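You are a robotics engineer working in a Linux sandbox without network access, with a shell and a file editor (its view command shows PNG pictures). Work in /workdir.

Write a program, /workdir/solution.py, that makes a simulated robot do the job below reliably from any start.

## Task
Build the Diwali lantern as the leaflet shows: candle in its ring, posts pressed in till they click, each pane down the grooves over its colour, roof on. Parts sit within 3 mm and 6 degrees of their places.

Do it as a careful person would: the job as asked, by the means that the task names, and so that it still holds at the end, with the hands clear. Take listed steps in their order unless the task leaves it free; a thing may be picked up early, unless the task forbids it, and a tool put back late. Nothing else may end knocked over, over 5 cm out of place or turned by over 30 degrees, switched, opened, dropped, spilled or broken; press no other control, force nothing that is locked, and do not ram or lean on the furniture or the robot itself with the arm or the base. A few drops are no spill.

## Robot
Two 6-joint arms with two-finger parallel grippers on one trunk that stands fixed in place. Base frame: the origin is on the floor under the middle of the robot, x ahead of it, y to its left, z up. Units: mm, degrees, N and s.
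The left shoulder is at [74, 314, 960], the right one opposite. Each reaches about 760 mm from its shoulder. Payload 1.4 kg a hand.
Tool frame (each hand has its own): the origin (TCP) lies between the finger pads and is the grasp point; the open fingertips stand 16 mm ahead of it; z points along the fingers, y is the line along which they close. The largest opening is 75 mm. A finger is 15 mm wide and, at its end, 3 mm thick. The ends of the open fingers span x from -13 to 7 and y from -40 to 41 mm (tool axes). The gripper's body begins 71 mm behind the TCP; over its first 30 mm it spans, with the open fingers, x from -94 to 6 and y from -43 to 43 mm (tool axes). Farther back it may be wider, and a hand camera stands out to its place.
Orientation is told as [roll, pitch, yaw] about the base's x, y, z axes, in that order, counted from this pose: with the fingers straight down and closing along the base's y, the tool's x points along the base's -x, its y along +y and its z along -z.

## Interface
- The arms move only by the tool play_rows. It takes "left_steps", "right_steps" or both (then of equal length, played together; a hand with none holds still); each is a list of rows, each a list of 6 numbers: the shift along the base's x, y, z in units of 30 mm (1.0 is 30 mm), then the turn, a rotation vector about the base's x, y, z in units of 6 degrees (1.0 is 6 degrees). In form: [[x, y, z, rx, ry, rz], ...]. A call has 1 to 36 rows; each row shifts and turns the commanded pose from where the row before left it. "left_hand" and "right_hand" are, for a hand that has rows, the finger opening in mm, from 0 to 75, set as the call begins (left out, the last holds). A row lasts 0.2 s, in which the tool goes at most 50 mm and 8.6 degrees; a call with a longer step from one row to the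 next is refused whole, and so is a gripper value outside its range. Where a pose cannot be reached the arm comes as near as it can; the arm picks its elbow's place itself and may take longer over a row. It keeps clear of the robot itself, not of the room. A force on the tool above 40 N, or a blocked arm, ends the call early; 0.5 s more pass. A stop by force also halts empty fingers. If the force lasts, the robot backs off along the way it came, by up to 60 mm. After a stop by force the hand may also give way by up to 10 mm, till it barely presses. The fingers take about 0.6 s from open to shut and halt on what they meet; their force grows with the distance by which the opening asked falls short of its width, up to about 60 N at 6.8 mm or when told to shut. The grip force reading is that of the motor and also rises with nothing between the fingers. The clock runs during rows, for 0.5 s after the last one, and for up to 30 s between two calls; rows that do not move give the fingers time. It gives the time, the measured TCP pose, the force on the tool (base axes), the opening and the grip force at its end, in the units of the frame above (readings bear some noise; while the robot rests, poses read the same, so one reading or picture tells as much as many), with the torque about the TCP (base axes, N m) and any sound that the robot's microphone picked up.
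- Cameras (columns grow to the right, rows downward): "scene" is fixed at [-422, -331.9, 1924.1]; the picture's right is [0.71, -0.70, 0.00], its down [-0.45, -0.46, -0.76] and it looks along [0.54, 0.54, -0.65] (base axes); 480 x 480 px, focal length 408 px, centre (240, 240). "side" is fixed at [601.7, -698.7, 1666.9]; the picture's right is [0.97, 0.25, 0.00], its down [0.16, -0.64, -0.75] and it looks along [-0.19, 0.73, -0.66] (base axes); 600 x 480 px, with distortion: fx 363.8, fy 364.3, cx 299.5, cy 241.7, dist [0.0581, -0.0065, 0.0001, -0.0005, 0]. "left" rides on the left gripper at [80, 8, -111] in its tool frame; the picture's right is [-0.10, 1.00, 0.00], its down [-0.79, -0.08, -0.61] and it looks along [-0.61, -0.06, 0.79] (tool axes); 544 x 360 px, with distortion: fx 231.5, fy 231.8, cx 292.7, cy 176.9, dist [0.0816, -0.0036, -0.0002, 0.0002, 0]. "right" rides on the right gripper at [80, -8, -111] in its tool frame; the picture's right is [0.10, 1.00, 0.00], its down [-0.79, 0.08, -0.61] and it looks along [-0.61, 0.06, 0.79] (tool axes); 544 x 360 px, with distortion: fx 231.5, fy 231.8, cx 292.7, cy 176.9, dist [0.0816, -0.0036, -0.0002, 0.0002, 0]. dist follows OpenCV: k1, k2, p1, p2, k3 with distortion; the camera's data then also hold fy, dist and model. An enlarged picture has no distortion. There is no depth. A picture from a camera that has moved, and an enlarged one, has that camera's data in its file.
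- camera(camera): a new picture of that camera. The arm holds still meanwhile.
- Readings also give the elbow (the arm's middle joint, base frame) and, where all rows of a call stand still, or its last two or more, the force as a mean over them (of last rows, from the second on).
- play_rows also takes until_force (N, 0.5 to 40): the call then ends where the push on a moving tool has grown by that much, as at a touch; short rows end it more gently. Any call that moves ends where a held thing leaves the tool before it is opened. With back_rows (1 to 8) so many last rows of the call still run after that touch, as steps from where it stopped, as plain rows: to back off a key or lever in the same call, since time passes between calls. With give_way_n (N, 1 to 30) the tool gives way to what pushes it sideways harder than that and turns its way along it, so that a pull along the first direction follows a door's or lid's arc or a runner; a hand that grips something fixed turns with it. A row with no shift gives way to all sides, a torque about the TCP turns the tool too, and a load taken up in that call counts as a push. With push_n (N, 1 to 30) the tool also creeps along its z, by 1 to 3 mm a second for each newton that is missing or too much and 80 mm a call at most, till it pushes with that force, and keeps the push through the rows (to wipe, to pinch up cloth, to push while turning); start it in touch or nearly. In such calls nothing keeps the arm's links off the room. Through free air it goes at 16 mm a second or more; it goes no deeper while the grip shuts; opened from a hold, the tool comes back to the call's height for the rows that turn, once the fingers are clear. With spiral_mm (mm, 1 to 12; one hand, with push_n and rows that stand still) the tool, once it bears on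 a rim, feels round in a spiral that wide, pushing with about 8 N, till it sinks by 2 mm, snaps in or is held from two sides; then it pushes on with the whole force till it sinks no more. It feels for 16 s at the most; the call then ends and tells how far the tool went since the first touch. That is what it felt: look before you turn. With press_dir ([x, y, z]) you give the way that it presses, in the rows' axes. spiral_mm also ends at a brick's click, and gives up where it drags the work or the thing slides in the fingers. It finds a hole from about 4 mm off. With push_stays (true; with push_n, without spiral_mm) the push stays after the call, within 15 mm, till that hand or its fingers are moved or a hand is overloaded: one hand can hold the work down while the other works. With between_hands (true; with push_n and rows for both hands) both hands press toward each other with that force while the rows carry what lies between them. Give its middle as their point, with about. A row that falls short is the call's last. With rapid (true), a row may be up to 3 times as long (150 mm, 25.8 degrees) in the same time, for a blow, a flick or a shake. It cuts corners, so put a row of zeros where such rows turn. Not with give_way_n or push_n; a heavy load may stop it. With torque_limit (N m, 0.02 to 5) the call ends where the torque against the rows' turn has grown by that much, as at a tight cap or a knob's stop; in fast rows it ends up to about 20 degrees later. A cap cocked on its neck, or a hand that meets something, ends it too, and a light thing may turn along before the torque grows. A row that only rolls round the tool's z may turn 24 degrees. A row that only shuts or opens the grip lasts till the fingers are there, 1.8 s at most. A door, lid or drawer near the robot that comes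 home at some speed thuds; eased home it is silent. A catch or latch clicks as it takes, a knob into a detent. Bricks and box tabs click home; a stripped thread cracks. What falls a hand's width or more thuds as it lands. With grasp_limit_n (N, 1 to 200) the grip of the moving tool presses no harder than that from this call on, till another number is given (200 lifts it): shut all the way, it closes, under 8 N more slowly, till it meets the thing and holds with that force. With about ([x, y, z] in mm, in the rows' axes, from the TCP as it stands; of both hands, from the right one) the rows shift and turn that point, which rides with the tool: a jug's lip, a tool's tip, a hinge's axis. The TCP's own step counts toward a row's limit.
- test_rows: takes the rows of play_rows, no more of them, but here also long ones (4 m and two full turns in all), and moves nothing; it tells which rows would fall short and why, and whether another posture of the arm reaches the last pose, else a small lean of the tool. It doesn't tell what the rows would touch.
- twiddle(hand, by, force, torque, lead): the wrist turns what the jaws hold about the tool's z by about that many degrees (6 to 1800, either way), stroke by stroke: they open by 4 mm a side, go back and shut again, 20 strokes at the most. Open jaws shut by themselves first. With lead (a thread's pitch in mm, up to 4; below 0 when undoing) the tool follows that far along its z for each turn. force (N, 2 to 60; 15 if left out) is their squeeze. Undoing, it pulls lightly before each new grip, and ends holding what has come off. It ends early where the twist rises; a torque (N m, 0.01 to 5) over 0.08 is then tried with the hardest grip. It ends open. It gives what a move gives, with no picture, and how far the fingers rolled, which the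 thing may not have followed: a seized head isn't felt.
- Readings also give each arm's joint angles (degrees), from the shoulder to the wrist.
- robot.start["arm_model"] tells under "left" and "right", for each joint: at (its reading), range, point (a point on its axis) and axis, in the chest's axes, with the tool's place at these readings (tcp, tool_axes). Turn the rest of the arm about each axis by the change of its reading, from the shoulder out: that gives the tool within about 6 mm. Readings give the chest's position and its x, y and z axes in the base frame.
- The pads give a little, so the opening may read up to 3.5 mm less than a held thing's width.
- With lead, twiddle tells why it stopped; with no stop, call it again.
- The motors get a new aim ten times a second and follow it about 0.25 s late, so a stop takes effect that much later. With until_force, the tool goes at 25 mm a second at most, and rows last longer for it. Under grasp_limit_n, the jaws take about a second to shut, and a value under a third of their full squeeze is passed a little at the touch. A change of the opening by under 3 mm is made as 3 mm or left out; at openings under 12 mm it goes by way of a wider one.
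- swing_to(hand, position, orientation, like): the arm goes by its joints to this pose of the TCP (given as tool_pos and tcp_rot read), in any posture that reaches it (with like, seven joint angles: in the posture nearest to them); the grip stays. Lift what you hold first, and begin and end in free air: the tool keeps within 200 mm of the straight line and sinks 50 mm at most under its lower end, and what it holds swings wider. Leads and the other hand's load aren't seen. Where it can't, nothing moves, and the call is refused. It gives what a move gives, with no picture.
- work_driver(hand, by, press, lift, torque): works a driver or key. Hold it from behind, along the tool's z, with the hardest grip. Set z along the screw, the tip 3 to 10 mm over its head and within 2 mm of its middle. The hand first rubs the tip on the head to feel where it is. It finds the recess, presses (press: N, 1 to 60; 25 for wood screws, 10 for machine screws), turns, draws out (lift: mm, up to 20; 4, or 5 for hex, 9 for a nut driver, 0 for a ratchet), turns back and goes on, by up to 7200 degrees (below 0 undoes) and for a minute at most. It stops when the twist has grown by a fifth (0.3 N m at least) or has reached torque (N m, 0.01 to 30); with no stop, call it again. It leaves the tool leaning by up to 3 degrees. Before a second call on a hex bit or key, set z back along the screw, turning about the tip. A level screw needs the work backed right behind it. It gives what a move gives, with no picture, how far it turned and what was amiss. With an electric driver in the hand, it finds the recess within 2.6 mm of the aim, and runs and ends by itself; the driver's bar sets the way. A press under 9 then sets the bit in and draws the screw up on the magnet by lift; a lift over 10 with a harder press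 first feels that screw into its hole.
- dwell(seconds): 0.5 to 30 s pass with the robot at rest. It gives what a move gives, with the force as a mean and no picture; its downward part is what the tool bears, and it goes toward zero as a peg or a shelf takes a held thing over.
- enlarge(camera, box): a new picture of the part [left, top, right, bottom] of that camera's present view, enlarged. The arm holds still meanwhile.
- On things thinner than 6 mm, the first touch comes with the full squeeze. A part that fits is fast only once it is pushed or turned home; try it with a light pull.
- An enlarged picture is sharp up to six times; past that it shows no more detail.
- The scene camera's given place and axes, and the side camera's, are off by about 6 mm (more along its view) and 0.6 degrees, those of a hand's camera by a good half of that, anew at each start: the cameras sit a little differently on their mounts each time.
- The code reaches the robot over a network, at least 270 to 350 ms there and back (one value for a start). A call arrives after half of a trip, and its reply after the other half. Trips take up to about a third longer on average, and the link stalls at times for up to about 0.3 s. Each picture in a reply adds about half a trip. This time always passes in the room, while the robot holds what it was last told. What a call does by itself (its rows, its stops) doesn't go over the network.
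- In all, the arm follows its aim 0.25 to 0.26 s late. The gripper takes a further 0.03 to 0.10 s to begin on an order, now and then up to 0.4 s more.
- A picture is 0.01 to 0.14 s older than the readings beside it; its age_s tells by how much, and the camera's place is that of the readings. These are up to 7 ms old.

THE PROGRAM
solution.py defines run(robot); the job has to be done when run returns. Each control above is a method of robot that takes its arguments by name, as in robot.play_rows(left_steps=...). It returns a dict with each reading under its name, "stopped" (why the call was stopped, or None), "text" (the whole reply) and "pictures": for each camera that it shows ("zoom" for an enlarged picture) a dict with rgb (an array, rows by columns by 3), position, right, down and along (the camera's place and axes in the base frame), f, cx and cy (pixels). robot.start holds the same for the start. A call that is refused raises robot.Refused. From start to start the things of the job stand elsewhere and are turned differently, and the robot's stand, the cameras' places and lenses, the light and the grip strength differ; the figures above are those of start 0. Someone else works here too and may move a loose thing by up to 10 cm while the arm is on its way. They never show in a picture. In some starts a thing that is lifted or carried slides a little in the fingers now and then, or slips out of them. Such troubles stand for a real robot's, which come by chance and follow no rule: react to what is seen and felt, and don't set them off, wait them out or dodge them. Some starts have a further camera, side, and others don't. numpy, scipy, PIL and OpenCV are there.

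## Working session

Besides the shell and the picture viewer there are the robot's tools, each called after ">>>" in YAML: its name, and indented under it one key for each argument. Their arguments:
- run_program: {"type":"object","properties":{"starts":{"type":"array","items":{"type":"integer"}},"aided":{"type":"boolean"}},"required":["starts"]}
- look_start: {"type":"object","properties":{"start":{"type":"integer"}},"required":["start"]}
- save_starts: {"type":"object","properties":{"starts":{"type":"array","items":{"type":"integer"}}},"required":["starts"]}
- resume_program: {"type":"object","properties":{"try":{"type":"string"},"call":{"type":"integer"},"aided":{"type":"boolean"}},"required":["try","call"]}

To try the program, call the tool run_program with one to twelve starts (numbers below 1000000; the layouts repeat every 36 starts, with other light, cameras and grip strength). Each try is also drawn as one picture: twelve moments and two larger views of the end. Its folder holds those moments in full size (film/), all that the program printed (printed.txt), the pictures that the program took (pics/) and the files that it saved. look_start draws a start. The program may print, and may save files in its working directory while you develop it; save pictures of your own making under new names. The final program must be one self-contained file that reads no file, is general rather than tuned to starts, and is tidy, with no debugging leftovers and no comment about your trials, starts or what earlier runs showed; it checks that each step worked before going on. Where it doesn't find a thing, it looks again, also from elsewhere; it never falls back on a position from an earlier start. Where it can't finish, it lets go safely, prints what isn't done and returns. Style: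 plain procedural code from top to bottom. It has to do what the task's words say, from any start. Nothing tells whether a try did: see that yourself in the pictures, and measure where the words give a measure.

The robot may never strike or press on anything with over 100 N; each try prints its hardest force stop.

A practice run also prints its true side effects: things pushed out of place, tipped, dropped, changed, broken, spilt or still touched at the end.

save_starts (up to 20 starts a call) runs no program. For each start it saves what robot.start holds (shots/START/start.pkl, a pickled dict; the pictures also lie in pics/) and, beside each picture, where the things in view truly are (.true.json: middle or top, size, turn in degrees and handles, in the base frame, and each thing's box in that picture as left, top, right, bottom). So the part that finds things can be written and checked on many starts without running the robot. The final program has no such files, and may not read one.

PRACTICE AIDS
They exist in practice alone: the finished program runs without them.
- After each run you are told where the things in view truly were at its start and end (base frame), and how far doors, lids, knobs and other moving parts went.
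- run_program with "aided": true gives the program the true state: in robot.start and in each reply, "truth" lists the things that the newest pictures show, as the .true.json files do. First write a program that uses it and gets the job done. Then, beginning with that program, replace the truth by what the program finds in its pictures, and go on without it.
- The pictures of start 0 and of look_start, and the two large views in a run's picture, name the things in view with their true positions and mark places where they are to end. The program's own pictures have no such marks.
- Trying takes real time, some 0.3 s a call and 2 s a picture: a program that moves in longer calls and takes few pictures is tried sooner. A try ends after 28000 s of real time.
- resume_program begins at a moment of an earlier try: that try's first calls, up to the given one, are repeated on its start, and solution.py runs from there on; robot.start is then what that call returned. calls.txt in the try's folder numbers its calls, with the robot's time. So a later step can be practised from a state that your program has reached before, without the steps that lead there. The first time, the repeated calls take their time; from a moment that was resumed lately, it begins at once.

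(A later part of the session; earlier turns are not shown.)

```bash
cd /workdir; sed -n 620,1120p final_out.py
```

```text
def scan(views, pattern, z, yaws=(0,), step=4.0, apart=30, most=8):
    """The likeliest places for a thing at height z, as (score, pose), the best first."""
    x, y = np.meshgrid(np.arange(170, 720, step), np.arange(-640, 640, step), indexing="ij")
    spots = np.c_[x.ravel(), y.ravel(), np.full(x.size, z)]
    poses = pose_of(np.c_[spots, 0 * spots])
    scores = np.array([match(views, pattern, poses @ turn("z", yaw)) for yaw in yaws])
    best, found = cv2.GaussianBlur(scores.max(0).reshape(x.shape), (0, 0), 0.7).ravel(), []
    while len(found) < most and best.max() > 0.1:
        k = best.argmax()
        found.append((best[k], standing(*spots[k], yaws[scores[:, k].argmax()])))
        best[norm(spots - spots[k], axis=1) < apart] = 0
    return found


def column(heights, y=0):
    return np.array([(0, y, z) for z in heights], float)


RACK = np.array([(x, y, 0) for x in (-70, 0, 70) for y in (-30, 30)], float)
ROW = np.array([(x, 0, 0) for x in range(-125, 126, 50)], float)
PANE_FACE = mirrored([(0, 21, z) for z in (75, 88, 101)])
MARKS = ((0, 40.3, 57.95), (0, 63.3, 73.9), (1, -20.3, 20.3))
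BASE_LOOKS = [("vivid", True, np.vstack(around([(49, -13, 0), (49, 13, 0), (68, -13, 0), (68, 13, 0)]))),
              ("dark", True, np.vstack([ring(r, 0, 6, 30) for r in (31, 54, 80)] + [ring(32, 0, 6)]))]
POST_LOOKS = [("gold", True, column(range(6, 95, 12))), ("brass", True, ring(4, 111, 5)),
              ("brass", False, ring(19, 112, 10)), ("gold", False, ring(18, 0, 10))]
FRAME_LOOKS = [(colour, wanted, np.vstack(around(points + SOCKETS[0]))) for colour, wanted, points in POST_LOOKS[:3]]
ROOF_LOOKS = [("red", True, np.vstack([ring(76, 16, 6, 30), ring(64, 17, 6), ring(40, 32, 6)])),
              ("red", False, ring(88, 6, 6)),
              ("glow", True, ring(5, 68, 3))]
CANDLE_LOOKS = [("glow", True, column((48, 54))), ("pale", True, ring(16, 42, 12)), ("pale", True, ring(16, 15, 8)),
                ("brass", False, ring(24, 50, 12))]


def pane_looks(colour):
    return [(colour, True, PANE_FACE), (colour, False, PANE_FACE * (1, 1.7, 1)),
            (colour, False, mirrored([(0, 15, 119)]))]


def lay_pattern(places, pattern, fewest):
    """Lays a pattern of points on these scored places. Returns [(score, pose)], or [] if too few of them meet one."""
    scores, spots = np.array([s for s, _ in places]), np.array([T[:3, 3] for _, T in places])

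    def support(T):
        return (scores * np.exp(-(norm(apply(T, pattern)[:, None] - spots, axis=2) / 11) ** 2)).max(1)

    guesses = [standing(*spot, yaw) @ shift(*-point) for spot in spots for point in pattern
               for yaw in range(-90, 90, 3)]
    if not guesses:
        return []
    T = max(guesses, key=lambda T: support(T).sum())
    x = least_squares(lambda x: 1 - support(T @ standing(x[0], x[1], 0, x[2])), np.zeros(3)).x
    T = T @ standing(x[0], x[1], 0, x[2])
    return [(support(T).mean(), T)] if (support(T) > 0.09).sum() >= fewest else []


def lay_row(views, places):
    """Lays the row of panes on these places, and slides it by whole slots till each shows colour, if only edge-on."""
    rows = [T @ shift(50 * k, 0, 0) for _, T in lay_pattern(places, ROW, 3) for k in range(-3, 4)]
    slots = np.array([shift(*spot) for spot in ROW])
    scored = [(match(views, [("tint", True, PANE_FACE)], T @ slots).min(), T) for T in rows]
    return sorted((row for row in scored if row[0] > 0.45), key=lambda row: -row[0])


def colour_at(views, points):
    """The kit's colour that these points show most in the views."""
    def shown(colour):
        return sum(sample(colour_maps(view)[colour], project(view, points)).sum() for view in views)

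    return max(HUES, key=shown)


def marks_on(views, B):
    """The colours of the six marks on a base at pose B."""
    return [colour_at(views, apply(B, mark)) for mark in around(mirrored([(x, 8, 0) for x in (46, 52, 68)]))]


def white_of(view):
    """The colour of the fingers in a wide picture, scaled to a mean of one."""
    pad = [(x, 0, z) for z in range(-45, -10, 2) for x in range(-20, 0, 2)]
    pads = np.vstack([apply(view["pose"] @ T, pad) for _, T in view["hand"][:2]])
    colour = sample(view["rgb"], project(view, pads)).mean(0)
    return colour / colour.mean()


def ray_frame(view, point):
    """A frame at the point whose z runs toward the camera."""
    z = view["pose"][:3, 3] - point
    z /= norm(z)
    y = np.cross(z, view["pose"][:3, 0])
    y /= norm(y)
    T = shift(*point)
    T[:3, :3] = np.c_[np.cross(y, z), y, z]
    return T


def register(view, B):
    """Turns the view so that the base, if it shows there, is seen where it is known to be."""
    T, share, _ = fit([view], BASE, B, [15, 15, 8, 1, 1, 1], [22, 22, 0, 0, 0, 0], 2.0, ray_frame(view, B[:3, 3]))
    eye = view["pose"][:3, 3]
    if share > 0.45:
        correction = Rotation.align_vectors([B[:3, 3] - eye], [T[:3, 3] - eye])[0].as_matrix()
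        view["pose"][:3, :3] = correction @ view["pose"][:3, :3]


def overlay_base(view, T):
    """Lays the base's colour marks over those in the picture, from a rough pose."""
    x, y = np.meshgrid(np.arange(26, 76, 3.0), np.arange(-36, 37, 3.0))
    side = np.c_[x.ravel(), y.ravel(), np.zeros(x.size)][(abs(y) < 0.577 * x).ravel()]
    frame, maps = ray_frame(view, T[:3, 3]), colour_maps(view)
    pixels = view["f"] / norm(T[:3, 3] - view["pose"][:3, 3])
    points, guess = apply(inv(frame) @ T, np.vstack(around(side))), np.zeros(6)

    def read(image, offset):
        return sample(image, project(view, apply(frame @ pose_of(offset), points)))

    for blur in (5.0, 2.5):
        image = cv2.GaussianBlur(maps["vivid"], (0, 0), blur * pixels * 0.9)
        band = [ndtr((side[:, k] - a) / blur) - ndtr((side[:, k] - b) / blur) for k, a, b in MARKS]
        wanted = np.tile((band[0] + band[1]) * band[2], 6)
        usable = read(cv2.erode(maps["open"], np.ones((7, 7)), borderValue=0), guess)

        def misfit(g):
            return np.r_[(read(image, g - 100) - wanted) * usable, (g - 100) / [30, 30, 60, 8, 8, 10] * 0.4]

        guess = least_squares(misfit, guess + 100, diff_step=0.005, loss="cauchy", f_scale=0.2, max_nfev=15).x - 100
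    return frame @ pose_of(guess) @ inv(frame) @ T


def find_base(view, heights):
    """The base in one picture, with no idea where it is; None if it is not there."""
    places = [p for z in heights for p in scan([view], BASE_LOOKS, z, range(0, 60, 10), 5.0, most=1)]
    for _, T in sorted(places, key=lambda p: -p[0])[:3]:
        T, share, _ = fit([view], BASE, overlay_base(view, T), [15, 15, 15, 4, 4, 4], None, 1.5)
        if share > 0.45 and lean_of(T) < 12:
            return T
    return None


# ---------------------------------------------------------------- calibration

def fit_mount(view, hand):
    """Corrects the camera's place on the hand from a picture of the open fingers."""
    arm = ARMS[hand]
    corners = FINGER_CORNERS + (0, arm["width"] / 2, 0)
    fingers, T = make_model([corners, corners * (1, -1, 1)], spacing=1.0), view["pose"] @ inv(arm["mount"])
    bare = [dict(view, hand=[])]
    T = fit(bare, fingers, T, [4, 4, 4, 0.3, 0.3, 0.3], [10, 10, 9, 0, 0, 0], 0.7, ray_frame(view, T[:3, 3]))[0]
    T, share, _ = fit(bare, fingers, T, [4, 4, 4, 0.3, 0.3, 0.3], None, 0.5)
    if share > 0.5:
        arm["mount"] = inv(T) @ view["pose"]
    return share > 0.5


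def calibrate(sightings):
    """Finds the joints' offsets from sightings (hand, joint angles, base in the camera, covariance) of the base.

    Returns the base's pose, or None if the sightings disagree."""
    def seen(hand, q, M):
        return forward(hand, q) @ ARMS[hand]["mount"] @ M

    poses = [seen(hand, q + ARMS[hand]["offset"], M) for hand, q, M, _ in sightings]
    guess = standing(*np.median([T[:3, 3] for T in poses], 0), yaw_of(poses[0]))
    terms = []
    for (hand, q, M, spread), T in zip(sightings, poses):
        M = M @ turn("z", 60 * round((yaw_of(guess) - yaw_of(T)) / 60))
        J = np.array([difference(seen(hand, q, M), seen(hand, q + d, M)) for d in 0.15 * np.eye(6)])
        axes = np.kron(np.eye(2), T[:3, :3])
        doubt = J.T @ J + axes @ spread @ axes.T + np.diag([0.3] * 3 + [0.01] * 3)
        terms.append((hand, q, M, inv(np.linalg.cholesky(doubt))))

    def misfit(x):
        offsets, B = dict(zip(HANDS, x[:12].reshape(2, 6))), guess @ standing(*x[12:])
        errors = [W @ difference(B, seen(hand, q + offsets[hand], M)) for hand, q, M, W in terms]
        return np.concatenate(errors + [x[:12] / 2.0])

    result = least_squares(misfit, np.zeros(16), loss="soft_l1", f_scale=2)
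    if result.fun.std() > 1.4:
        return None
    for hand, offset in zip(HANDS, result.x[:12].reshape(2, 6)):
        ARMS[hand]["offset"] = offset
    return guess @ standing(*result.x[12:])


# ---------------------------------------------------------------- planning

# For each kind: upright columns (x, y, top, radius) that hold it, its lowest point, the angle at which it repeats and
# how far it may lean; how high it is gripped and with which point of the pads, its width there, the opening and force
# to take it; the heights over its seat to measure at and to feel it enter, and how exactly it has to be lined up.
KINDS = {
    "base": dict(model=BASE, columns=[(0, 0, 8, 24), (0, 0, 0, 88)], foot=-14, repeat=15, lean=0,
                 grip=-1.5, pad=(1, 0, 16), width=47, opening=64, force=200),
    "candle": dict(model=CANDLE, columns=[(0, 0, 42, 19), (0, 0, 62, 5)], foot=0, repeat=15, lean=0,
                   grip=27, pad=(-2, 0, 4), width=38, opening=66, force=30, hover=19, entry=-1, play=(1.1, 1.1)),
    "post": dict(model=POST, columns=[(0, 0, 112, 10.6)], foot=-10, repeat=60, lean=0,
                 grip=78, pad=(-3, 0, 4), width=20, opening=46, force=200, hover=21, entry=2, play=(0.9, 0.9)),
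    "pane": dict(model=PANE, columns=[(0, y, 108, 4) for y in range(-24, 25, 12)], foot=0, repeat=180, lean=3,
                 grip=82, pad=(-2, 0, 8), width=56.7, opening=75, force=25, hover=121, entry=99, play=(0.7, 1.3)),
    "roof": dict(model=ROOF, columns=[(0, 0, 74, 11), (0, 0, 33, 45), (0, 0, 16, 87)], foot=0, repeat=60, lean=5,
                 grip=58, pad=(-2, 0, 7), width=21.5, opening=55, force=200, hover=21, entry=-1, play=(1, 1))}
FIXTURES = {"post": make_model([mirrored([(x, 30, z) for x in (-30, 30) for z in (-0.1, -14)])]),
            "pane": make_model([mirrored([(x, 35, z) for x in (-8, 8) for z in (0, 21)])])}
BODY = np.array([(80, 0, -111, 24), (45, 0, -112, 18), (-44, 0, -150, 45), (-44, 0, -215, 45)]
                + [(x, y, -90, 32) for x in (-18, -62) for y in (-22, 22)], float)
FINGERS = np.array([(x, y, z, r) for x, z, r in ((-3, 2, 16), (-20, -40, 30)) for y in (-40, 40)], float)
FOREARM = np.array([(x, 0, 60, 40) for x in (60, 120, 180, 245)], float)
PARTS = []


def part_of(kind):
    return next(p for p in PARTS if p["kind"] == kind)


def height_of(part):
    return max(top for _, _, top, _ in KINDS[part["kind"]]["columns"])


def upright(part):
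    """The part's pose, set straight about the point where it is gripped."""
    to_grip = shift(0, 0, KINDS[part["kind"]]["grip"])
    return level(part["pose"] @ to_grip) @ inv(to_grip)


def placed_at(T, balls):
    balls = np.asarray(balls, float)
    return np.c_[apply(T, balls[:, :3]), balls[:, 3]]


def standing_parts(but=None):
    held = [arm["load"] for arm in ARMS.values()]
    return [p for p in PARTS if p["pose"] is not None and not any(p is other for other in held + [but])]


def columns_of(parts):
    return np.vstack([[(0, 0, 0, 1)]] + [placed_at(p["pose"], KINDS[p["kind"]]["columns"]) for p in parts])


def clearance(balls, columns):
    aside = np.maximum(norm(balls[:, None, :2] - columns[:, :2], axis=2) - columns[:, 3], 0)
    return (np.hypot(aside, np.maximum(balls[:, None, 2] - columns[:, 2], 0)) - balls[:, 3:]).min()


@functools.cache
def hand_balls(opening):
    """Balls that fill the hand's body and the wedge in which its fingers move, but for their tips."""
    wedge = [(x, y * (opening / 2 + 1 + 3.4 * k), 14 - 14 * k, 2)
             for k in range(1, 6) for x in np.linspace(3 + 1.2 * k, -6 - 18 * k, 2 + k) for y in np.linspace(-1, 1, 5)]
    return np.vstack([BODY, wedge])


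def slack(hand, T, columns, opening=75):
    """Roughly how many mm the hand keeps from the parts, the robot's own body and the end of its reach."""
    balls = placed_at(T, hand_balls(opening))
    x, y, z = balls[0, :3]
    return min(3 * margin(hand, T), clearance(balls, columns), max(x - 185, z - 897),
               np.hypot(x - 60, abs(y) - 300) - 94, T[0, 3] - 215)


def gap_between(a, b):
    return (norm(a[:, None, :3] - b[:, :3], axis=2) - a[:, 3:] - b[:, 3]).min()


def arm_balls(hand, T):
    return np.vstack([placed_at(T, BODY), placed_at(T, FINGERS), placed_at(elbow(hand, inverse(hand, T)), FOREARM)])


def arms_apart(hand, A, B):
    """How far the arms keep from each other with this hand at pose A and the other at pose B."""
    return gap_between(arm_balls(hand, A), arm_balls(OTHER[hand], B))


def grip_on(kind, tilt, heading=0):
    """The tool's pose in the part's frame."""
    return shift(0, 0, KINDS[kind]["grip"]) @ pointing(heading, tilt) @ shift(*-np.array(KINDS[kind]["pad"], float))


def raised(hand, T, z):
    """The pose lifted to height z, and drawn in toward the arm as far as that needs."""
    T = shift(0, 0, max(z - T[2, 3], 0)) @ T
    inward = standing(0, 0, 0, bearing(hand, T[:3, 3]))[:3, 0] * -10
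    for _ in range(9):
        if inverse(hand, T)[2] > -52:
            break
        T = shift(*inward) @ T
    return T


def way_out(hand, kind, pose, grip, way, columns):
    """The tool's poses at two heights over a part's place and at carrying height, and the slack on that way."""
    poses = [shift(0, 0, height) @ pose @ grip for height in way]
    poses.append(raised(hand, poses[1], columns[:, 2].max() + 25 + grip[2, 3] - KINDS[kind]["foot"]))
    room = min(slack(hand, P, columns, KINDS[kind]["opening"]) for P in poses)
    if room > -20 and norm(poses[2][:2, 3] - poses[1][:2, 3]) > 1:
        foot = [(x, y, KINDS[kind]["foot"] + r, r) for x, y, _, r in KINDS[kind]["columns"]]
        for P in between(hand, poses[1], poses[2], 20):
            room = min(room, clearance(placed_at(P @ inv(grip), foot), columns))
    return poses, room


def best_turn(hand, kind, pose, grip, way, columns):
    """The turn about its own axis that leaves a part looking the same and suits the arm best, as (slack, turn)."""
    ahead = yaw_of(pose @ grip @ DOWN) - bearing(hand, pose[:3, 3])
    rooms = {a: way_out(hand, kind, pose @ turn("z", a), grip, way, columns)[1]
             for a in range(0, 360, KINDS[kind]["repeat"]) if abs(wrap(ahead + a)) < 100}
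    return max((min(room, 15) - 0.01 * abs(wrap(ahead + a)), a) for a, room in rooms.items())


def seat_way(kind, grip):
    """The heights over its seat at which a part is let go and from which it comes down.

    The fingers stay above the posts that guide a pane; it slides the rest of the way."""
    release = 118 - apply(grip, FINGER_CORNERS)[:, 2].min() if kind == "pane" else 0
    return release, max(KINDS[kind]["hover"] + 20, 80)


def room_at(hand, kind, goal, grip, columns):
    """The slack with which this hand and grip can put a part in at its goal."""
    return best_turn(hand, kind, goal, grip, seat_way(kind, grip), columns)[0]


def plan_carry(part, goal):
    """The hand, tilt and turn that serve best both where the part stands and at its goal, as (slack, hand, tilt, turn).

    After a miss, the next best ones get a chance too."""
    kind, columns, plans = part["kind"], columns_of(standing_parts(part)), []
    chance = np.random.default_rng(part["misses"])
    for hand, tilt in itertools.product(HANDS, range(-5, 56, 5)):
        grip = grip_on(kind, tilt)
        here, spin = best_turn(hand, kind, upright(part), grip, (0, 35), columns)
        room = min(here, room_at(hand, kind, goal, grip, columns))
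        merit = room - 0.3 * abs(tilt - 18) + 0.04 * HANDS[hand] * part["pose"][1, 3]
        plans.append((merit + 3 * part["misses"] * chance.random(), room, hand, tilt, spin))
    return max(plans)[1:]


def plan_watch(hand, target, work):
    """A pose from which the idle hand sees the target well and keeps clear of the working hand's poses."""
    columns, parts, plans = columns_of(standing_parts()), standing_parts(), []
    across = yaw_of(work[-1] @ DOWN) + 90
    headings = np.arange(0, 121, 15) * -HANDS[hand]
    for heading, tilt, distance in itertools.product(headings, (15, 25, 35), (330, 390, 450, 510)):
        T = viewpoint(hand, target, heading, tilt, distance, aim=12)
        room = min(slack(hand, T, columns), T[2, 3] - columns[:, 2].max() - 45, 12)
        if room > -10:
            room = min(room, *[arms_apart(hand, T, P) - 78 for P in work])
            plans.append((room - distance / 60 - abs(wrap(heading - across, 180)) / 15, T))
    plans = sorted(plans, key=lambda plan: -plan[0])[:12]
    spots = target + ring(9, 0, 6)

    def merit(plan):
        eye = (plan[1] @ ARMS[hand]["mount"])[:3, 3]
        return plan[0] - 8 * np.any([hidden(KINDS[p["kind"]]["model"], p["pose"], eye, spots) for p in parts], 0).mean()

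    return max(plans, key=merit)[1]


# ---------------------------------------------------------------- seeing the parts

class Trouble(Exception):
    """A step did not work. A second argument names a part that is not where it was thought to be."""


def note_pose(part, T):
    """Notes where a part is; all that is built on the base goes with it."""
    part["pose"] = T
    for other in PARTS if part["kind"] == "base" else ():
        if other["seat"] is not None:
            other["pose"] = level(T) @ other["seat"]


def occluders(*but):
    known = [p for p in PARTS if p["pose"] is not None and not any(p is other for other in but)]
    return [(KINDS[p["kind"]]["model"], p["pose"]) for p in known]


def extent(part, high=200):
    """Points that span the part up to a height of its own."""
    points = KINDS[part["kind"]]["model"]["samples"][:, :3]
    return apply(part["pose"], points[points[:, 2] < high])


def check_standing(robot, hand, part, span=11, spin=4):
    """Measures a standing part, the base with all that is built on it, in a close picture; says whether it is there."""
    name, kind = part["kind"], KINDS[part["kind"]]
    whole = [p for p in PARTS if p is part or name == "base" and p["seat"] is not None]
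    model = combine([(KINDS[p["kind"]]["model"], inv(part["pose"]) @ p["pose"]) for p in whole])
    view = look(robot, hand, np.vstack([extent(p) for p in whole]), 20)
    others = occluders(*whole) + ([(FIXTURES[name], part["pose"])] if name in FIXTURES else [])
    trust = [5, 5, 2, 0.7 + kind["lean"], 0.7 + kind["lean"], 3]
    wide = [span, span, 3, 0, 0, spin * (name != "candle")]
    narrow = [3, 2, 2, kind["lean"] * (name == "roof"), kind["lean"], 0]
    T = fit([view], model, part["pose"], trust, wide, span / 9, others=others)[0]
    T, share, _ = fit([view], model, T, trust, narrow, 1.0, T @ shift(0, 0, kind["grip"]), others)
    if share > 0.45:
        note_pose(part, T)
        part["colour"] = colour_at([view], apply(T, PANE_FACE)) if name == "pane" else None
    return share > 0.45


def check_held(robot, hand, part, view=None):
    """Measures how the part sits in the fingers. Returns the covariance, in the part's axes."""
    part["pose"] = tool(hand) @ inv(part["grip"])
    view = view or look(robot, hand, extent(part), 20)
    model, fits = KINDS[part["kind"]]["model"], []
    pads = standing(*apply(tool(hand), KINDS[part["kind"]]["pad"]), yaw_of(tool(hand) @ DOWN))
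    slid = [(slide, [8, 1, 8, 0, 12, 0], 1.6) for slide in (0, -13, -26, 13)]
    for slide, spans, step in [(0, [2, 1, 4, 0, 2, 0], 1.0)] + slid + [(0, [5, 2, 12, 6, 8, 10], 2.4)]:
        T = fit([view], model, part["pose"] @ shift(0, 0, slide), [3, 1.5, 3, 2, 3, 2], spans, step, pads)[0]
        fits.append(fit([view], model, T, [3, 3, 3, 2, 2, 3], None, 0.8))
        if fits[-1][1] > 0.62:
            break
    T, share, spread = max(fits, key=lambda result: result[1])
    if share < 0.45:
        raise Trouble("the %s is not seen in the fingers" % part["kind"])
    part["pose"], part["grip"] = T, inv(T) @ tool(hand)
    return spread


def frame_parts():
    return [p for p in PARTS if p["seat"] is not None and p["kind"] in ("base", "post")]


def find_frame(view, about):
    """Where the view shows the base with its posts, and the covariance in the axes given; None if it does not."""
    model, others = combine([(KINDS[p["kind"]]["model"], p["seat"]) for p in frame_parts()]), occluders(*frame_parts())
    B = part_of("base")["pose"]
    B = fit([view], model, B, [8, 8, 4, 0.6, 0.6, 1], [16, 16, 0, 0, 0, 0], 1.6, ray_frame(view, B[:3, 3]), others)[0]
    B, share, spread = fit([view], model, B, [3, 3, 3, 0.6, 0.6, 1], [3, 3, 3, 0, 0, 2], 1.2, about, others)
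    return (B, spread) if share > 0.42 else None


def measure(robot, hand, part, seat):
    """Where the held part is, seen from its seat: both hands' cameras measure it against the lantern."""
    base = part_of("base")
    part["pose"] = tool(hand) @ inv(part["grip"])
    near = look(robot, hand, np.vstack([extent(part), apply(part["pose"], ring(50, -15, 8))]), 6)
    far = look(robot, OTHER[hand], np.vstack([extent(p) for p in frame_parts()] + [extent(part, 60)]), 6)
    spread, P = check_held(robot, hand, part, near), part["pose"]
    near_frame, far_frame = find_frame(near, P), find_frame(far, P)
    if near_frame is None and far_frame is None:
        raise Trouble("the base is not where it was", base)
    B, doubt = near_frame or (base["pose"], np.diag([3, 3, 3, 0.6, 0.6, 1]) ** 2)
    results = [(near, B, P, spread + doubt)]
    if far_frame:
        far["pose"] = B @ inv(far_frame[0]) @ far["pose"]
        others = [(model, B @ inv(base["pose"]) @ T) for model, T in occluders(part)]
        model = KINDS[part["kind"]]["model"]
        T, share, spread = fit([far], model, P, [3, 3, 3, 1, 1, 1], [7, 7, 5, 0, 0, 0], 1.2, others=others)
        results.append((far, B, T, far_frame[1] + (spread if share > 0.4 else 100 * np.eye(6))))
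    information, total = np.zeros((6, 6)), np.zeros(6)
    for view, B, T, spread in results:
        ray = np.r_[apply(inv(T), view["pose"][:3, 3]), 0, 0, 0] * 0.003
        weight = inv(spread + np.outer(ray, ray) + np.diag([0.08] * 3 + [0.15] * 3) ** 2)
        information, total = information + weight, total + weight @ difference(np.eye(4), inv(B @ seat) @ T)
    x = np.linalg.solve(information, total)
    note_pose(base, P @ inv(pose_of(x)) @ inv(seat))
    return x


def check_seated(robot, hands, part, seat):
    """How far a part is off its seat, by the first of these hands' cameras that shows it there; None if none does."""
    base, model = part_of("base"), KINDS[part["kind"]]["model"]
    for hand in hands:
        part["pose"] = base["pose"] @ seat
        view = look(robot, hand, np.vstack([extent(p) for p in frame_parts() + [part]]), 6)
        found = find_frame(view, base["pose"])
        if found is None:
            continue
        view["pose"], others = base["pose"] @ inv(found[0]) @ view["pose"], occluders(part)
        for spans, step in (([0, 0, 3, 0, 0, 0], 1.0), ([4, 4, 48 if part["kind"] == "pane" else 12, 5, 5, 0], 2.0)):
            T, share, _ = fit([view], model, part["pose"], [1.5, 1.5, 5, 1.5, 1.5, 2], spans, step, others=others)
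            if share > 0.45:
                part["pose"] = T
                return difference(np.eye(4), inv(base["pose"] @ seat) @ T)
    return None


# ---------------------------------------------------------------- handling

def checked(stopped):
    if stopped:
        raise Trouble("a move was cut short: " + stopped)


def safe_height():
    return columns_of(standing_parts())[:, 2].max() + 50


def parking(hand):
    return shift(290, 430 * HANDS[hand], 1000) @ pointing(25 * HANDS[hand], 10)


def make_room(robot, hand, poses):
    """Parks the other hand if it is empty and in the way."""
    other = OTHER[hand]
    if ARMS[other]["load"] is None and min(arms_apart(hand, T, tool(other)) for T in poses) < 76:
        move(robot, other, [raised(other, tool(other), safe_height()), parking(other)])
```

```bash
cd /workdir; sed -n 1120,1520p final_out.py
```

```text
def travel(robot, hand, T, opening=75):
    """Takes the empty hand to a pose by way of a height that clears the parts."""
    poses = [raised(hand, P, safe_height()) for P in (tool(hand), T)] + [T]
    make_room(robot, hand, between(hand, poses[0], poses[1], 40) + [T])
    poses = [P for P, last in zip(poses, [tool(hand)] + poses) if norm(difference(last, P)) > 2]
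    return move(robot, hand, poses or [T], **{hand + "_hand": opening})


def holder(part):
    return next((hand for hand in HANDS if ARMS[hand]["load"] is part), None)


def width_in(part, grip):
    """How wide the part is between the fingers; a pane may be held by its faces."""
    return 3.4 if part["kind"] == "pane" and abs(grip[0, 1]) > 0.7 else KINDS[part["kind"]]["width"]


def holds(hand, part, grip):
    return ARMS[hand]["width"] > 0.9 and abs(ARMS[hand]["width"] - width_in(part, grip) + 1) < 3.5


def grasp(robot, hand, part, pose):
    """Shuts the fingers on a part at this pose, which centres it between them. Says whether they hold it."""
    set_fingers(robot, hand, 0, grasp_limit_n=KINDS[part["kind"]]["force"])
    grip = inv(pose) @ tool(hand)
    if holds(hand, part, grip):
        part["grip"] = grip @ shift(0, apply(inv(grip), (0, 0, grip[2, 3]))[1], 0)
        ARMS[hand]["load"] = part
    return holds(hand, part, grip)


def take(robot, hand, part, tilt, spin):
    """Looks at the part from just above it, comes down round it and grips it."""
    name, kind, colour = part["kind"], KINDS[part["kind"]], part["colour"]
    grip = grip_on(name, tilt, spin)
    drop = height_of(part) - kind["grip"] + 24
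    part["misses"] += 1
    for _ in range(3):
        before = upright(part)
        if travel(robot, hand, shift(0, 0, drop) @ before @ grip, kind["opening"]):
            raise Trouble("the hand did not get to the " + name, part)
        steady_at(robot, hand, shift(0, 0, drop) @ before @ grip)
        if not check_standing(robot, hand, part):
            raise Trouble("the %s is not where it was" % name, part)
        if norm(difference(before, upright(part))[:2]) < 7:
            break
    if part["colour"] != colour:
        raise Trouble("the pane has another colour than it seemed to")
    checked(land(robot, hand, upright(part) @ grip, drop - 8, free=name != "base"))
    if not grasp(robot, hand, part, upright(part)):
        let_go(robot, hand, part)
        raise Trouble("the fingers missed the " + name, part)
    part["home"], part["misses"] = part["pose"], 0


def let_go(robot, hand, part):
    """Takes the strain off the arm, opens the fingers and rises clear."""
    glide(robot, hand, [ARMS[hand]["q"]] * 2)
    set_fingers(robot, hand, KINDS[part["kind"]]["opening"])
    ARMS[hand]["load"] = None
    top = apply(part["pose"], (0, 0, height_of(part)))[2]
    move(robot, hand, [shift(0, 0, np.clip(top + 25 - tool(hand)[2, 3], 25, 60)) @ tool(hand)], 12)


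def pick_up(robot, part, seat):
    """Takes a part in the way that suits its seat and lifts it clear of the others."""
    room, hand, tilt, spin = plan_carry(part, part_of("base")["pose"] @ seat)
    if room < -15:
        raise Trouble("no hand can carry the %s to its place" % part["kind"])
    take(robot, hand, part, tilt, spin)
    way = way_out(hand, part["kind"], upright(part), part["grip"], (0, 35), columns_of(standing_parts()))[0]
    checked(move(robot, hand, way[1:2], 12))
    checked(move(robot, hand, way[2:]))
    check_held(robot, hand, part)


def line_up(robot, hand, part, seat):
    """Brings the held part to hover right over its seat. Returns the tool's pose that would seat it."""
    kind = KINDS[part["kind"]]
    place = part_of("base")["pose"] @ seat
    for attempt in range(8):
        checked(land(robot, hand, place @ shift(0, 0, kind["hover"]) @ part["grip"], 8))
        x = measure(robot, hand, part, seat)
        place = part["pose"] @ inv(pose_of(x))
        centred = norm(x[:2] / kind["play"]) < 1 + 0.15 * attempt and abs(x[2] - kind["hover"]) < 6.5
        if centred and norm(x[3:5]) < 1.2 and abs(x[5]) < 2:
            return place @ part["grip"]
    raise Trouble("the %s would not line up" % part["kind"])


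def above(hand, goal):
    return tool(hand)[2, 3] - goal[2, 3]


def enter(robot, hand, part, seat):
    """Lowers the held part into its seat; where it meets a rim, feels for the way in or starts anew, a little aside."""
    name, kind = part["kind"], KINDS[part["kind"]]
    for attempt in range(4):
        aside, angle = np.clip(0.4 * part["misses"] - 0.4, 0, 1.2), 2.4 * part["misses"]
        x, y = aside * np.cos(angle), aside * np.sin(angle)
        goal = line_up(robot, hand, part, seat @ standing(x, y, 0, 2 * y))
        checked(sink(robot, hand, above(hand, goal) - kind["entry"]))
        if 5 <= above(hand, goal) - kind["entry"] < 12 and (name == "candle" or name != "pane" and attempt):
            if not play(robot, hand, [ARMS[hand]["command"]] * 3, push_n=4, spiral_mm=4, press_dir=[0, 0, -1]):
                play(robot, hand, [shift(0, 0, -20) @ ARMS[hand]["command"]], 5, until_force=2)
        if above(hand, goal) - kind["entry"] < 5:
            return goal
        part["misses"] += 1
        checked(move(robot, hand, [shift(0, 0, kind["hover"] + 4) @ goal], 8))
    raise Trouble("the %s would not go in" % name)


def clicked(hand):
    return "snap" in ARMS[hand]["heard"] or "click" in ARMS[hand]["heard"]


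def press(robot, hand, goal, forces):
    """Pushes down to the goal ever harder, till something clicks."""
    for force in forces:
        home = joints_for(hand, shift(0, 0, -above(hand, goal) - 1) @ tool(hand))
        if clicked(hand) or glide(robot, hand, [home] * 3, 3, push=force):
            return


def tamp(robot, hand, part, seat, forces):
    """Presses on the top of a part with the shut fingertips, till it is home."""
    top = standing(*apply(part["pose"], (0, 0, height_of(part))), yaw_of(tool(hand) @ DOWN))
    tips = [top @ pointing(0, tilt) @ shift(-1, 0, -16) for tilt in range(0, 46, 5)]
    T = next((T for T in tips if slack(hand, shift(0, 0, 25) @ T, columns_of([])) > 8), tips[-1])
    checked(travel(robot, hand, shift(0, 0, 25) @ T, 0))
    for _ in range(2):
        checked(land(robot, hand, shift(0, 0, 6) @ T, 8))
    press(robot, hand, shift(0, 0, (part_of("base")["pose"] @ seat)[2, 3] - part["pose"][2, 3]) @ T, forces)
    move(robot, hand, [shift(0, 0, 40) @ T], 10)
    set_fingers(robot, hand, 75)


def make_sure(robot, hand, part, seat):
    """Looks whether a part that has been let go is home, and presses it there if it is not."""
    name, base, watcher = part["kind"], part_of("base"), OTHER[hand]
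    for attempt in range(3):
        travel(robot, hand, raised(hand, tool(hand), safe_height()))
        x = check_seated(robot, (hand, watcher) if name == "pane" else (watcher, hand), part, seat)
        if x is None:
            raise Trouble("the %s is not seen in its place" % name, part)
        if norm(x[:2]) < 2.8 and x[2] < 3.2 and norm(x[3:5]) < 3 and (name != "post" or clicked(hand)):
            part["seat"], part["pose"] = seat, base["pose"] @ seat
            return
        if name not in ("post", "pane") or attempt == 2:
            raise Trouble("the %s is not home" % name)
        tamp(robot, hand, part, seat, (10, 18, 26, 32, 37) if name == "post" else (3, 6))


def put_in(robot, hand, part, seat):
    """Carries the held part to its seat, puts it in and makes sure that it is home."""
    name, base, watcher = part["kind"], part_of("base"), OTHER[hand]
    columns, way = columns_of(standing_parts()), seat_way(name, part["grip"])
    seat = seat @ turn("z", best_turn(hand, name, base["pose"] @ seat, part["grip"], way, columns)[1])
    poses = way_out(hand, name, base["pose"] @ seat, part["grip"], way, columns)[0]
    watch = plan_watch(watcher, apply(base["pose"] @ seat, (0, 0, KINDS[name]["hover"] - 8)), poses)
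    carry = [tool(hand)] + between(hand, tool(hand), poses[2], 40)
    if min(arms_apart(hand, T, watch) for T in carry) < 60:
        make_room(robot, hand, carry)
        checked(move(robot, hand, poses[2:]))
    travel(robot, watcher, watch)
    checked(move(robot, hand, poses[:0:-1]))
    check_held(robot, hand, part)
    ARMS[hand]["heard"] = ""
    goal = enter(robot, hand, part, seat)
    if name == "post":
        press(robot, hand, goal, (6, 12, 18, 24, 30))
    if name == "pane":
        checked(sink(robot, hand, above(hand, goal) - seat_way(name, part["grip"])[0], 8))
    part["pose"] = base["pose"] @ seat
    let_go(robot, hand, part)
    make_sure(robot, hand, part, seat)


def move_base(robot, goal):
    """Carries the base by its ring, just off the board, to this pose."""
    base = part_of("base")
    start, columns, plans = base["pose"], columns_of(standing_parts(base)), []
    there = standing(*goal[:2, 3], start[2, 3], yaw_of(start) + wrap(yaw_of(goal) - yaw_of(start), 60))
    for hand, tilt, aside in itertools.product(HANDS, range(0, 36, 5), range(-90, 91, 15)):
        spin = bearing(hand, start[:3, 3]) + aside - yaw_of(start)
        poses = [P @ grip_on("base", tilt, spin) for P in (start, there)]
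        room = min(slack(hand, P, columns, 64) for P in poses[:1] + between(hand, *poses, 30))
        plans.append((min(room, 25) - 0.3 * abs(tilt - 5) - 0.02 * abs(aside), hand, tilt, spin))
    _, hand, tilt, spin = max(plans)
    take(robot, hand, base, tilt, spin)
    lifted = shift(0, 0, 14) @ tool(hand)
    for weight in (6, 8, 10, 12):
        checked(glide(robot, hand, [joints_for(hand, lifted)] * 3, 12, push=-weight))
        if above(hand, lifted) > -7:
            break
    checked(move(robot, hand, [shift(0, 0, 14) @ there @ base["grip"]], 10, push=-weight))
    checked(glide(robot, hand, [joints_for(hand, there @ base["grip"])] * 2, 6))
    note_pose(base, shift(0, 0, -above(hand, there @ base["grip"])) @ tool(hand) @ inv(base["grip"]))
    let_go(robot, hand, base)
    if not check_standing(robot, hand, base):
        raise Trouble("the base is not where it was put", base)
    travel(robot, hand, parking(hand))


# ---------------------------------------------------------------- survey

# Where (x, y, heading, tilt) the left hand looks over the table in front of the robot; the right one mirrors it.
LOOKOUTS = [(330, 200, -25, 15), (290, 130, -15, 0), (370, 200, -35, 10), (300, 260, -50, 5), (400, 100, -30, 20)]


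def sight_base(robot, hand, B):
    """Looks at the base from five very different postures. Returns the sightings."""
    b, poses, sightings = B[:3, 3], [], []
    for step, distance in itertools.product((17.5, 26, 9), range(345, 600, 45)):
        tried = [viewpoint(hand, b, bearing(hand, b) + k * step, tilt, distance, roll)
                 for k, tilt, roll in itertools.product(range(-2, 3), (5, 20, 35), (-12, 12))]
        poses += [T for T in tried if slack(hand, T, columns_of([])) > 8 and T[2, 3] > b[2] + 180]
        if len(poses) > 16:
            break
    if len(poses) < 5:
        return []
    Q = np.array([inverse(hand, T) for T in poses])
    chosen = [norm(Q - Q.mean(0), axis=1).argmax()]
    while len(chosen) < 5:
        chosen.append(np.min([norm(Q - Q[k], axis=1) for k in chosen], 0).argmax())
    for k in sorted(chosen, key=lambda k: Q[k, 5]):
        move(robot, hand, [poses[k]])
        view = look(robot, hand, b + ring(115, 0, 8))
        T = find_base(view, [b[2]])
        if T is not None:
            T, _, spread = fit([view], BASE, T, [15, 15, 15, 4, 4, 4])
            sightings.append((hand, view["q"], inv(view["pose"]) @ T, spread))
            b = T[:3, 3]
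    return sightings


def get_bearings(robot):
    """Calibrates the cameras on the fingers and the arms on the base. Returns the base's pose, or None."""
    B, sightings = None, []
    for hand in HANDS:
        travel(robot, hand, parking(hand))
    for hand, side in HANDS.items():
        mounted, seen = False, []
        for x, y, heading, tilt in LOOKOUTS:
            move(robot, hand, [shift(x, y * side, 1005) @ pointing(heading * side, tilt)])
            fingers = apply(tool(hand), [(0, 50, 20), (0, -50, 20), (0, 0, -15)])
            mounted = mounted or fit_mount(look(robot, hand, fingers), hand)
            view = look(robot, hand)
            view["white"] = ARMS[hand]["white"] = white_of(view)
            B = find_base(view, range(700, 850, 35)) if B is None else B
            if mounted and B is not None:
                seen = sight_base(robot, hand, B)
                B = B if len(seen) > 2 else None
            if len(seen) > 2:
                break
        travel(robot, hand, parking(hand))
        if len(seen) < 3:
            return None
        sightings += seen
    return calibrate(sightings)


def look_around(robot, hand, spots, count, tried):
    """Wide pictures from the poses that together show these spots best, away from the views tried."""
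    columns, eyes, poses, shown = columns_of(standing_parts()), [], [], []
    z = max(spots[0, 2] + 270, columns[:, 2].max() + 70)
    places, alone = itertools.product(range(240, 600, 60), range(0, 560, 70)), ARMS[OTHER[hand]]["load"] is None
    for (x, y), heading, tilt in itertools.product(places, range(-90, 91, 30), (0, 12, 24)):
        T = shift(x, y * HANDS[hand], z) @ pointing(heading, tilt)
        if slack(hand, T, columns) > 10 and (alone or arms_apart(hand, T, tool(OTHER[hand])) > 90):
            camera = T @ ARMS[hand]["mount"]
            c = apply(inv(camera), [spots, spots + (0, 0, 125)])
            inside = (abs(c[..., 0]) < 0.9 * c[..., 2]) & (abs(c[..., 1] + 0.35 * c[..., 2]) < 0.38 * c[..., 2])
            shown.append(inside.all(0) / norm(c[0], axis=1))
            eyes.append(camera[:3, 3])
            poses.append(T)
    need, fresh, chosen = np.ones(len(spots)), np.ones(len(poses)), []
    for view in tried:
        fresh[norm(eyes - view["pose"][:3, 3], axis=1) < 50] *= 0.3
    for _ in range(count):
        k = (fresh * (shown @ need)).argmax()
        need[shown[k] > 0] *= 0.35
        fresh[norm(eyes - eyes[k], axis=1) < 70] *= 0.3
        chosen.append(poses[k])
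    views = []
    for T in sorted(chosen, key=lambda T: yaw_of(T @ DOWN) * HANDS[hand]):
        travel(robot, hand, T)
        views.append(look(robot, hand))
        if part_of("base")["pose"] is not None:
            register(views[-1], part_of("base")["pose"])
    travel(robot, hand, parking(hand))
    return views


def places_for(views, kind, board, colours=HUES):
    """Scored places where the views may show a part of this kind standing."""
    if kind == "pane":
        return [place for colour in colours
                for place in scan(views, pane_looks(colour), board, range(0, 180, 30), 4.0, 25, 5)]
    if kind == "post":
        return scan(views, POST_LOOKS, board + 14, (30,), 3.0, 20, 12)
    if kind == "candle":
        return scan(views, CANDLE_LOOKS, board, (0,), 3.0, 30, 3)
    if kind == "roof":
        return scan(views, ROOF_LOOKS, board, range(0, 60, 10), 5.0, 60, 3)
    return [place for looks in (BASE_LOOKS, FRAME_LOOKS)
            for place in scan(views, looks, board + 14, range(0, 60, 10), 5.0, 60, 3)]


def inspect(robot, hand, part):
    """Checks in a picture from near by that a part is at its rough pose, and measures it."""
    columns, middle = columns_of(standing_parts()), extent(part).mean(0)
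    poses = [viewpoint(hand, middle, bearing(hand, middle) + d, tilt, distance)
             for d, tilt, distance in itertools.product((0, -30, 30, -60, 60), (10, 0, 20, 35), (270, 320, 380))]
    travel(robot, hand, max(poses, key=lambda T: min(slack(hand, T, columns), T[2, 3] - columns[:, 2].max() - 40, 8)))
    return check_standing(robot, hand, part, 16, 8)


def add_part(kind, pose, colour=None):
    PARTS.append({"kind": kind, "pose": pose, "home": pose, "seat": None, "colour": colour, "misses": 0,
                  "state": "standing"})
    return PARTS[-1]


def survey(robot):
    """Calibrates the robot and finds every part."""
    B = get_bearings(robot)
    for _ in range(2):
        B = get_bearings(robot) if B is None else B
    if B is None:
        raise Trouble("the base was not found")
    base, board, views, found = add_part("base", B), B[2, 3] - 14, [], {}
    base["seat"] = np.eye(4)
    for _ in range(3):
        fresh = []
        for hand, side in HANDS.items():
            spots = np.array([(x, y * side, board) for x in range(240, 661, 30) for y in range(30, 511, 30)])
            fresh += look_around(robot, hand, spots, 6, views)
        views += fresh
        for kind in {"post", "pane", "candle", "roof"} - set(found):
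            places = places_for(fresh, kind, board)
            if kind in FIXTURES:
                places = lay_pattern(places, RACK, 5) if kind == "post" else lay_row(fresh, places)
            if places:
                found[kind] = places[0][1]
        if len(found) == 4:
            break
    else:
        raise Trouble("not found: " + ", ".join({"post", "pane", "candle", "roof"} - set(found)))
    base["marks"] = marks_on(views, B)
    add_part("candle", found["candle"])
    for spot in RACK:
        add_part("post", found["post"] @ standing(*spot, 30))
    for spot in ROW:
        T = found["pane"] @ shift(*spot)
        add_part("pane", T, colour_at(views, apply(T, PANE_FACE)))
    add_part("roof", found["roof"])


# ---------------------------------------------------------------- parts that were moved or fell

MIDDLE = shift(0, 0, 54)
SHEET = np.array([(0, (0.618 * k + 0.5) % 1 - 0.5, (k + 0.5) / 55 - 0.5) for k in range(55)])
LYING = shift(0, 0, 19) @ turn("y", 90) @ inv(MIDDLE)

# Points, from its middle, on the coloured surface of a part, and how large it looks along each of its axes.
SURFACES = {"post": (SHEET * (0, 15, 116), (1, 1, 0.13)), "pane": (SHEET * (0, 56, 107), (1, 0.06, 0.03)),
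            "roof": (np.vstack([ring(72, -52, 12), ring(72, -41, 18), ring(50, -30, 12), ring(26, -19, 6)]),
                     (0.3, 0.3, 1.5))}

# Turns about its middle that its colours leave open, and how far a fit of its edges has to search from each.
DOUBTS = {"post": ([turn("x", end) @ turn("z", roll) for end in (0, 180) for roll in (0, -20, 20)],
                   [10, 2, 7, 2, 8, 0]),
          "pane": ([np.eye(4)], [5, 3, 4, 3, 4, 6]),
          "roof": ([turn("z", angle) for angle in range(0, 60, 10)], [6, 6, 4, 6, 6, 0]),
          "candle": ([turn("x", angle) for angle in range(0, 360, 20)], [6, 12, 12, 8, 0, 0])}
STANDS = {"post": [(0, 0, 0, 38)], "pane": [(0, y, 21, 10) for y in (-27, -9, 9, 27)]}


def locate(view, part, guess, spans):
    """Fits a part in any position, whichever way round it is, as (share of its edges seen, pose)."""
    model, fits = KINDS[part["kind"]]["model"], []
    for way in DOUBTS[part["kind"]][0]:
        T = guess @ MIDDLE @ way @ inv(MIDDLE)
        for ranges, step in ((spans, 2.0), ([3, 2, 2, 2, 4, 8], 1.1)):
            T, share, _ = fit([view], model, T, [8, 5, 5, 5, 6, 10], ranges, step, guess @ MIDDLE, occluders(part))
        fits.append((share, T))
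    return max(fits, key=lambda result: result[0])


def without_known(view, part):
    """The view with the known parts blanked out, but for where the missing part's colour shows in front of them.

    Its map "evidence" is 1 where that colour shows, -1 where another does and 0 where nothing can be told."""
    base, maps, colour = part_of("base"), colour_maps(view), "red" if part["kind"] == "roof" else part["colour"]
    others, own, hue = [p for p in standing_parts(part) if p is not base], maps[colour or "brass"], colour or "yellow"
    alike = [extent(p) for p in others if (p["colour"] or "yellow") == hue]
    marks = zip(base["marks"], around(mirrored([(40, 20, 0), (74, 20, 0)])))
    alike += [apply(base["pose"], corners) for shade, corners in marks if shade == hue]
    free = outside(view, alike, int(view["f"] / 70)) * np.maximum(outside(view, map(extent, others)), own > 0.3)
```

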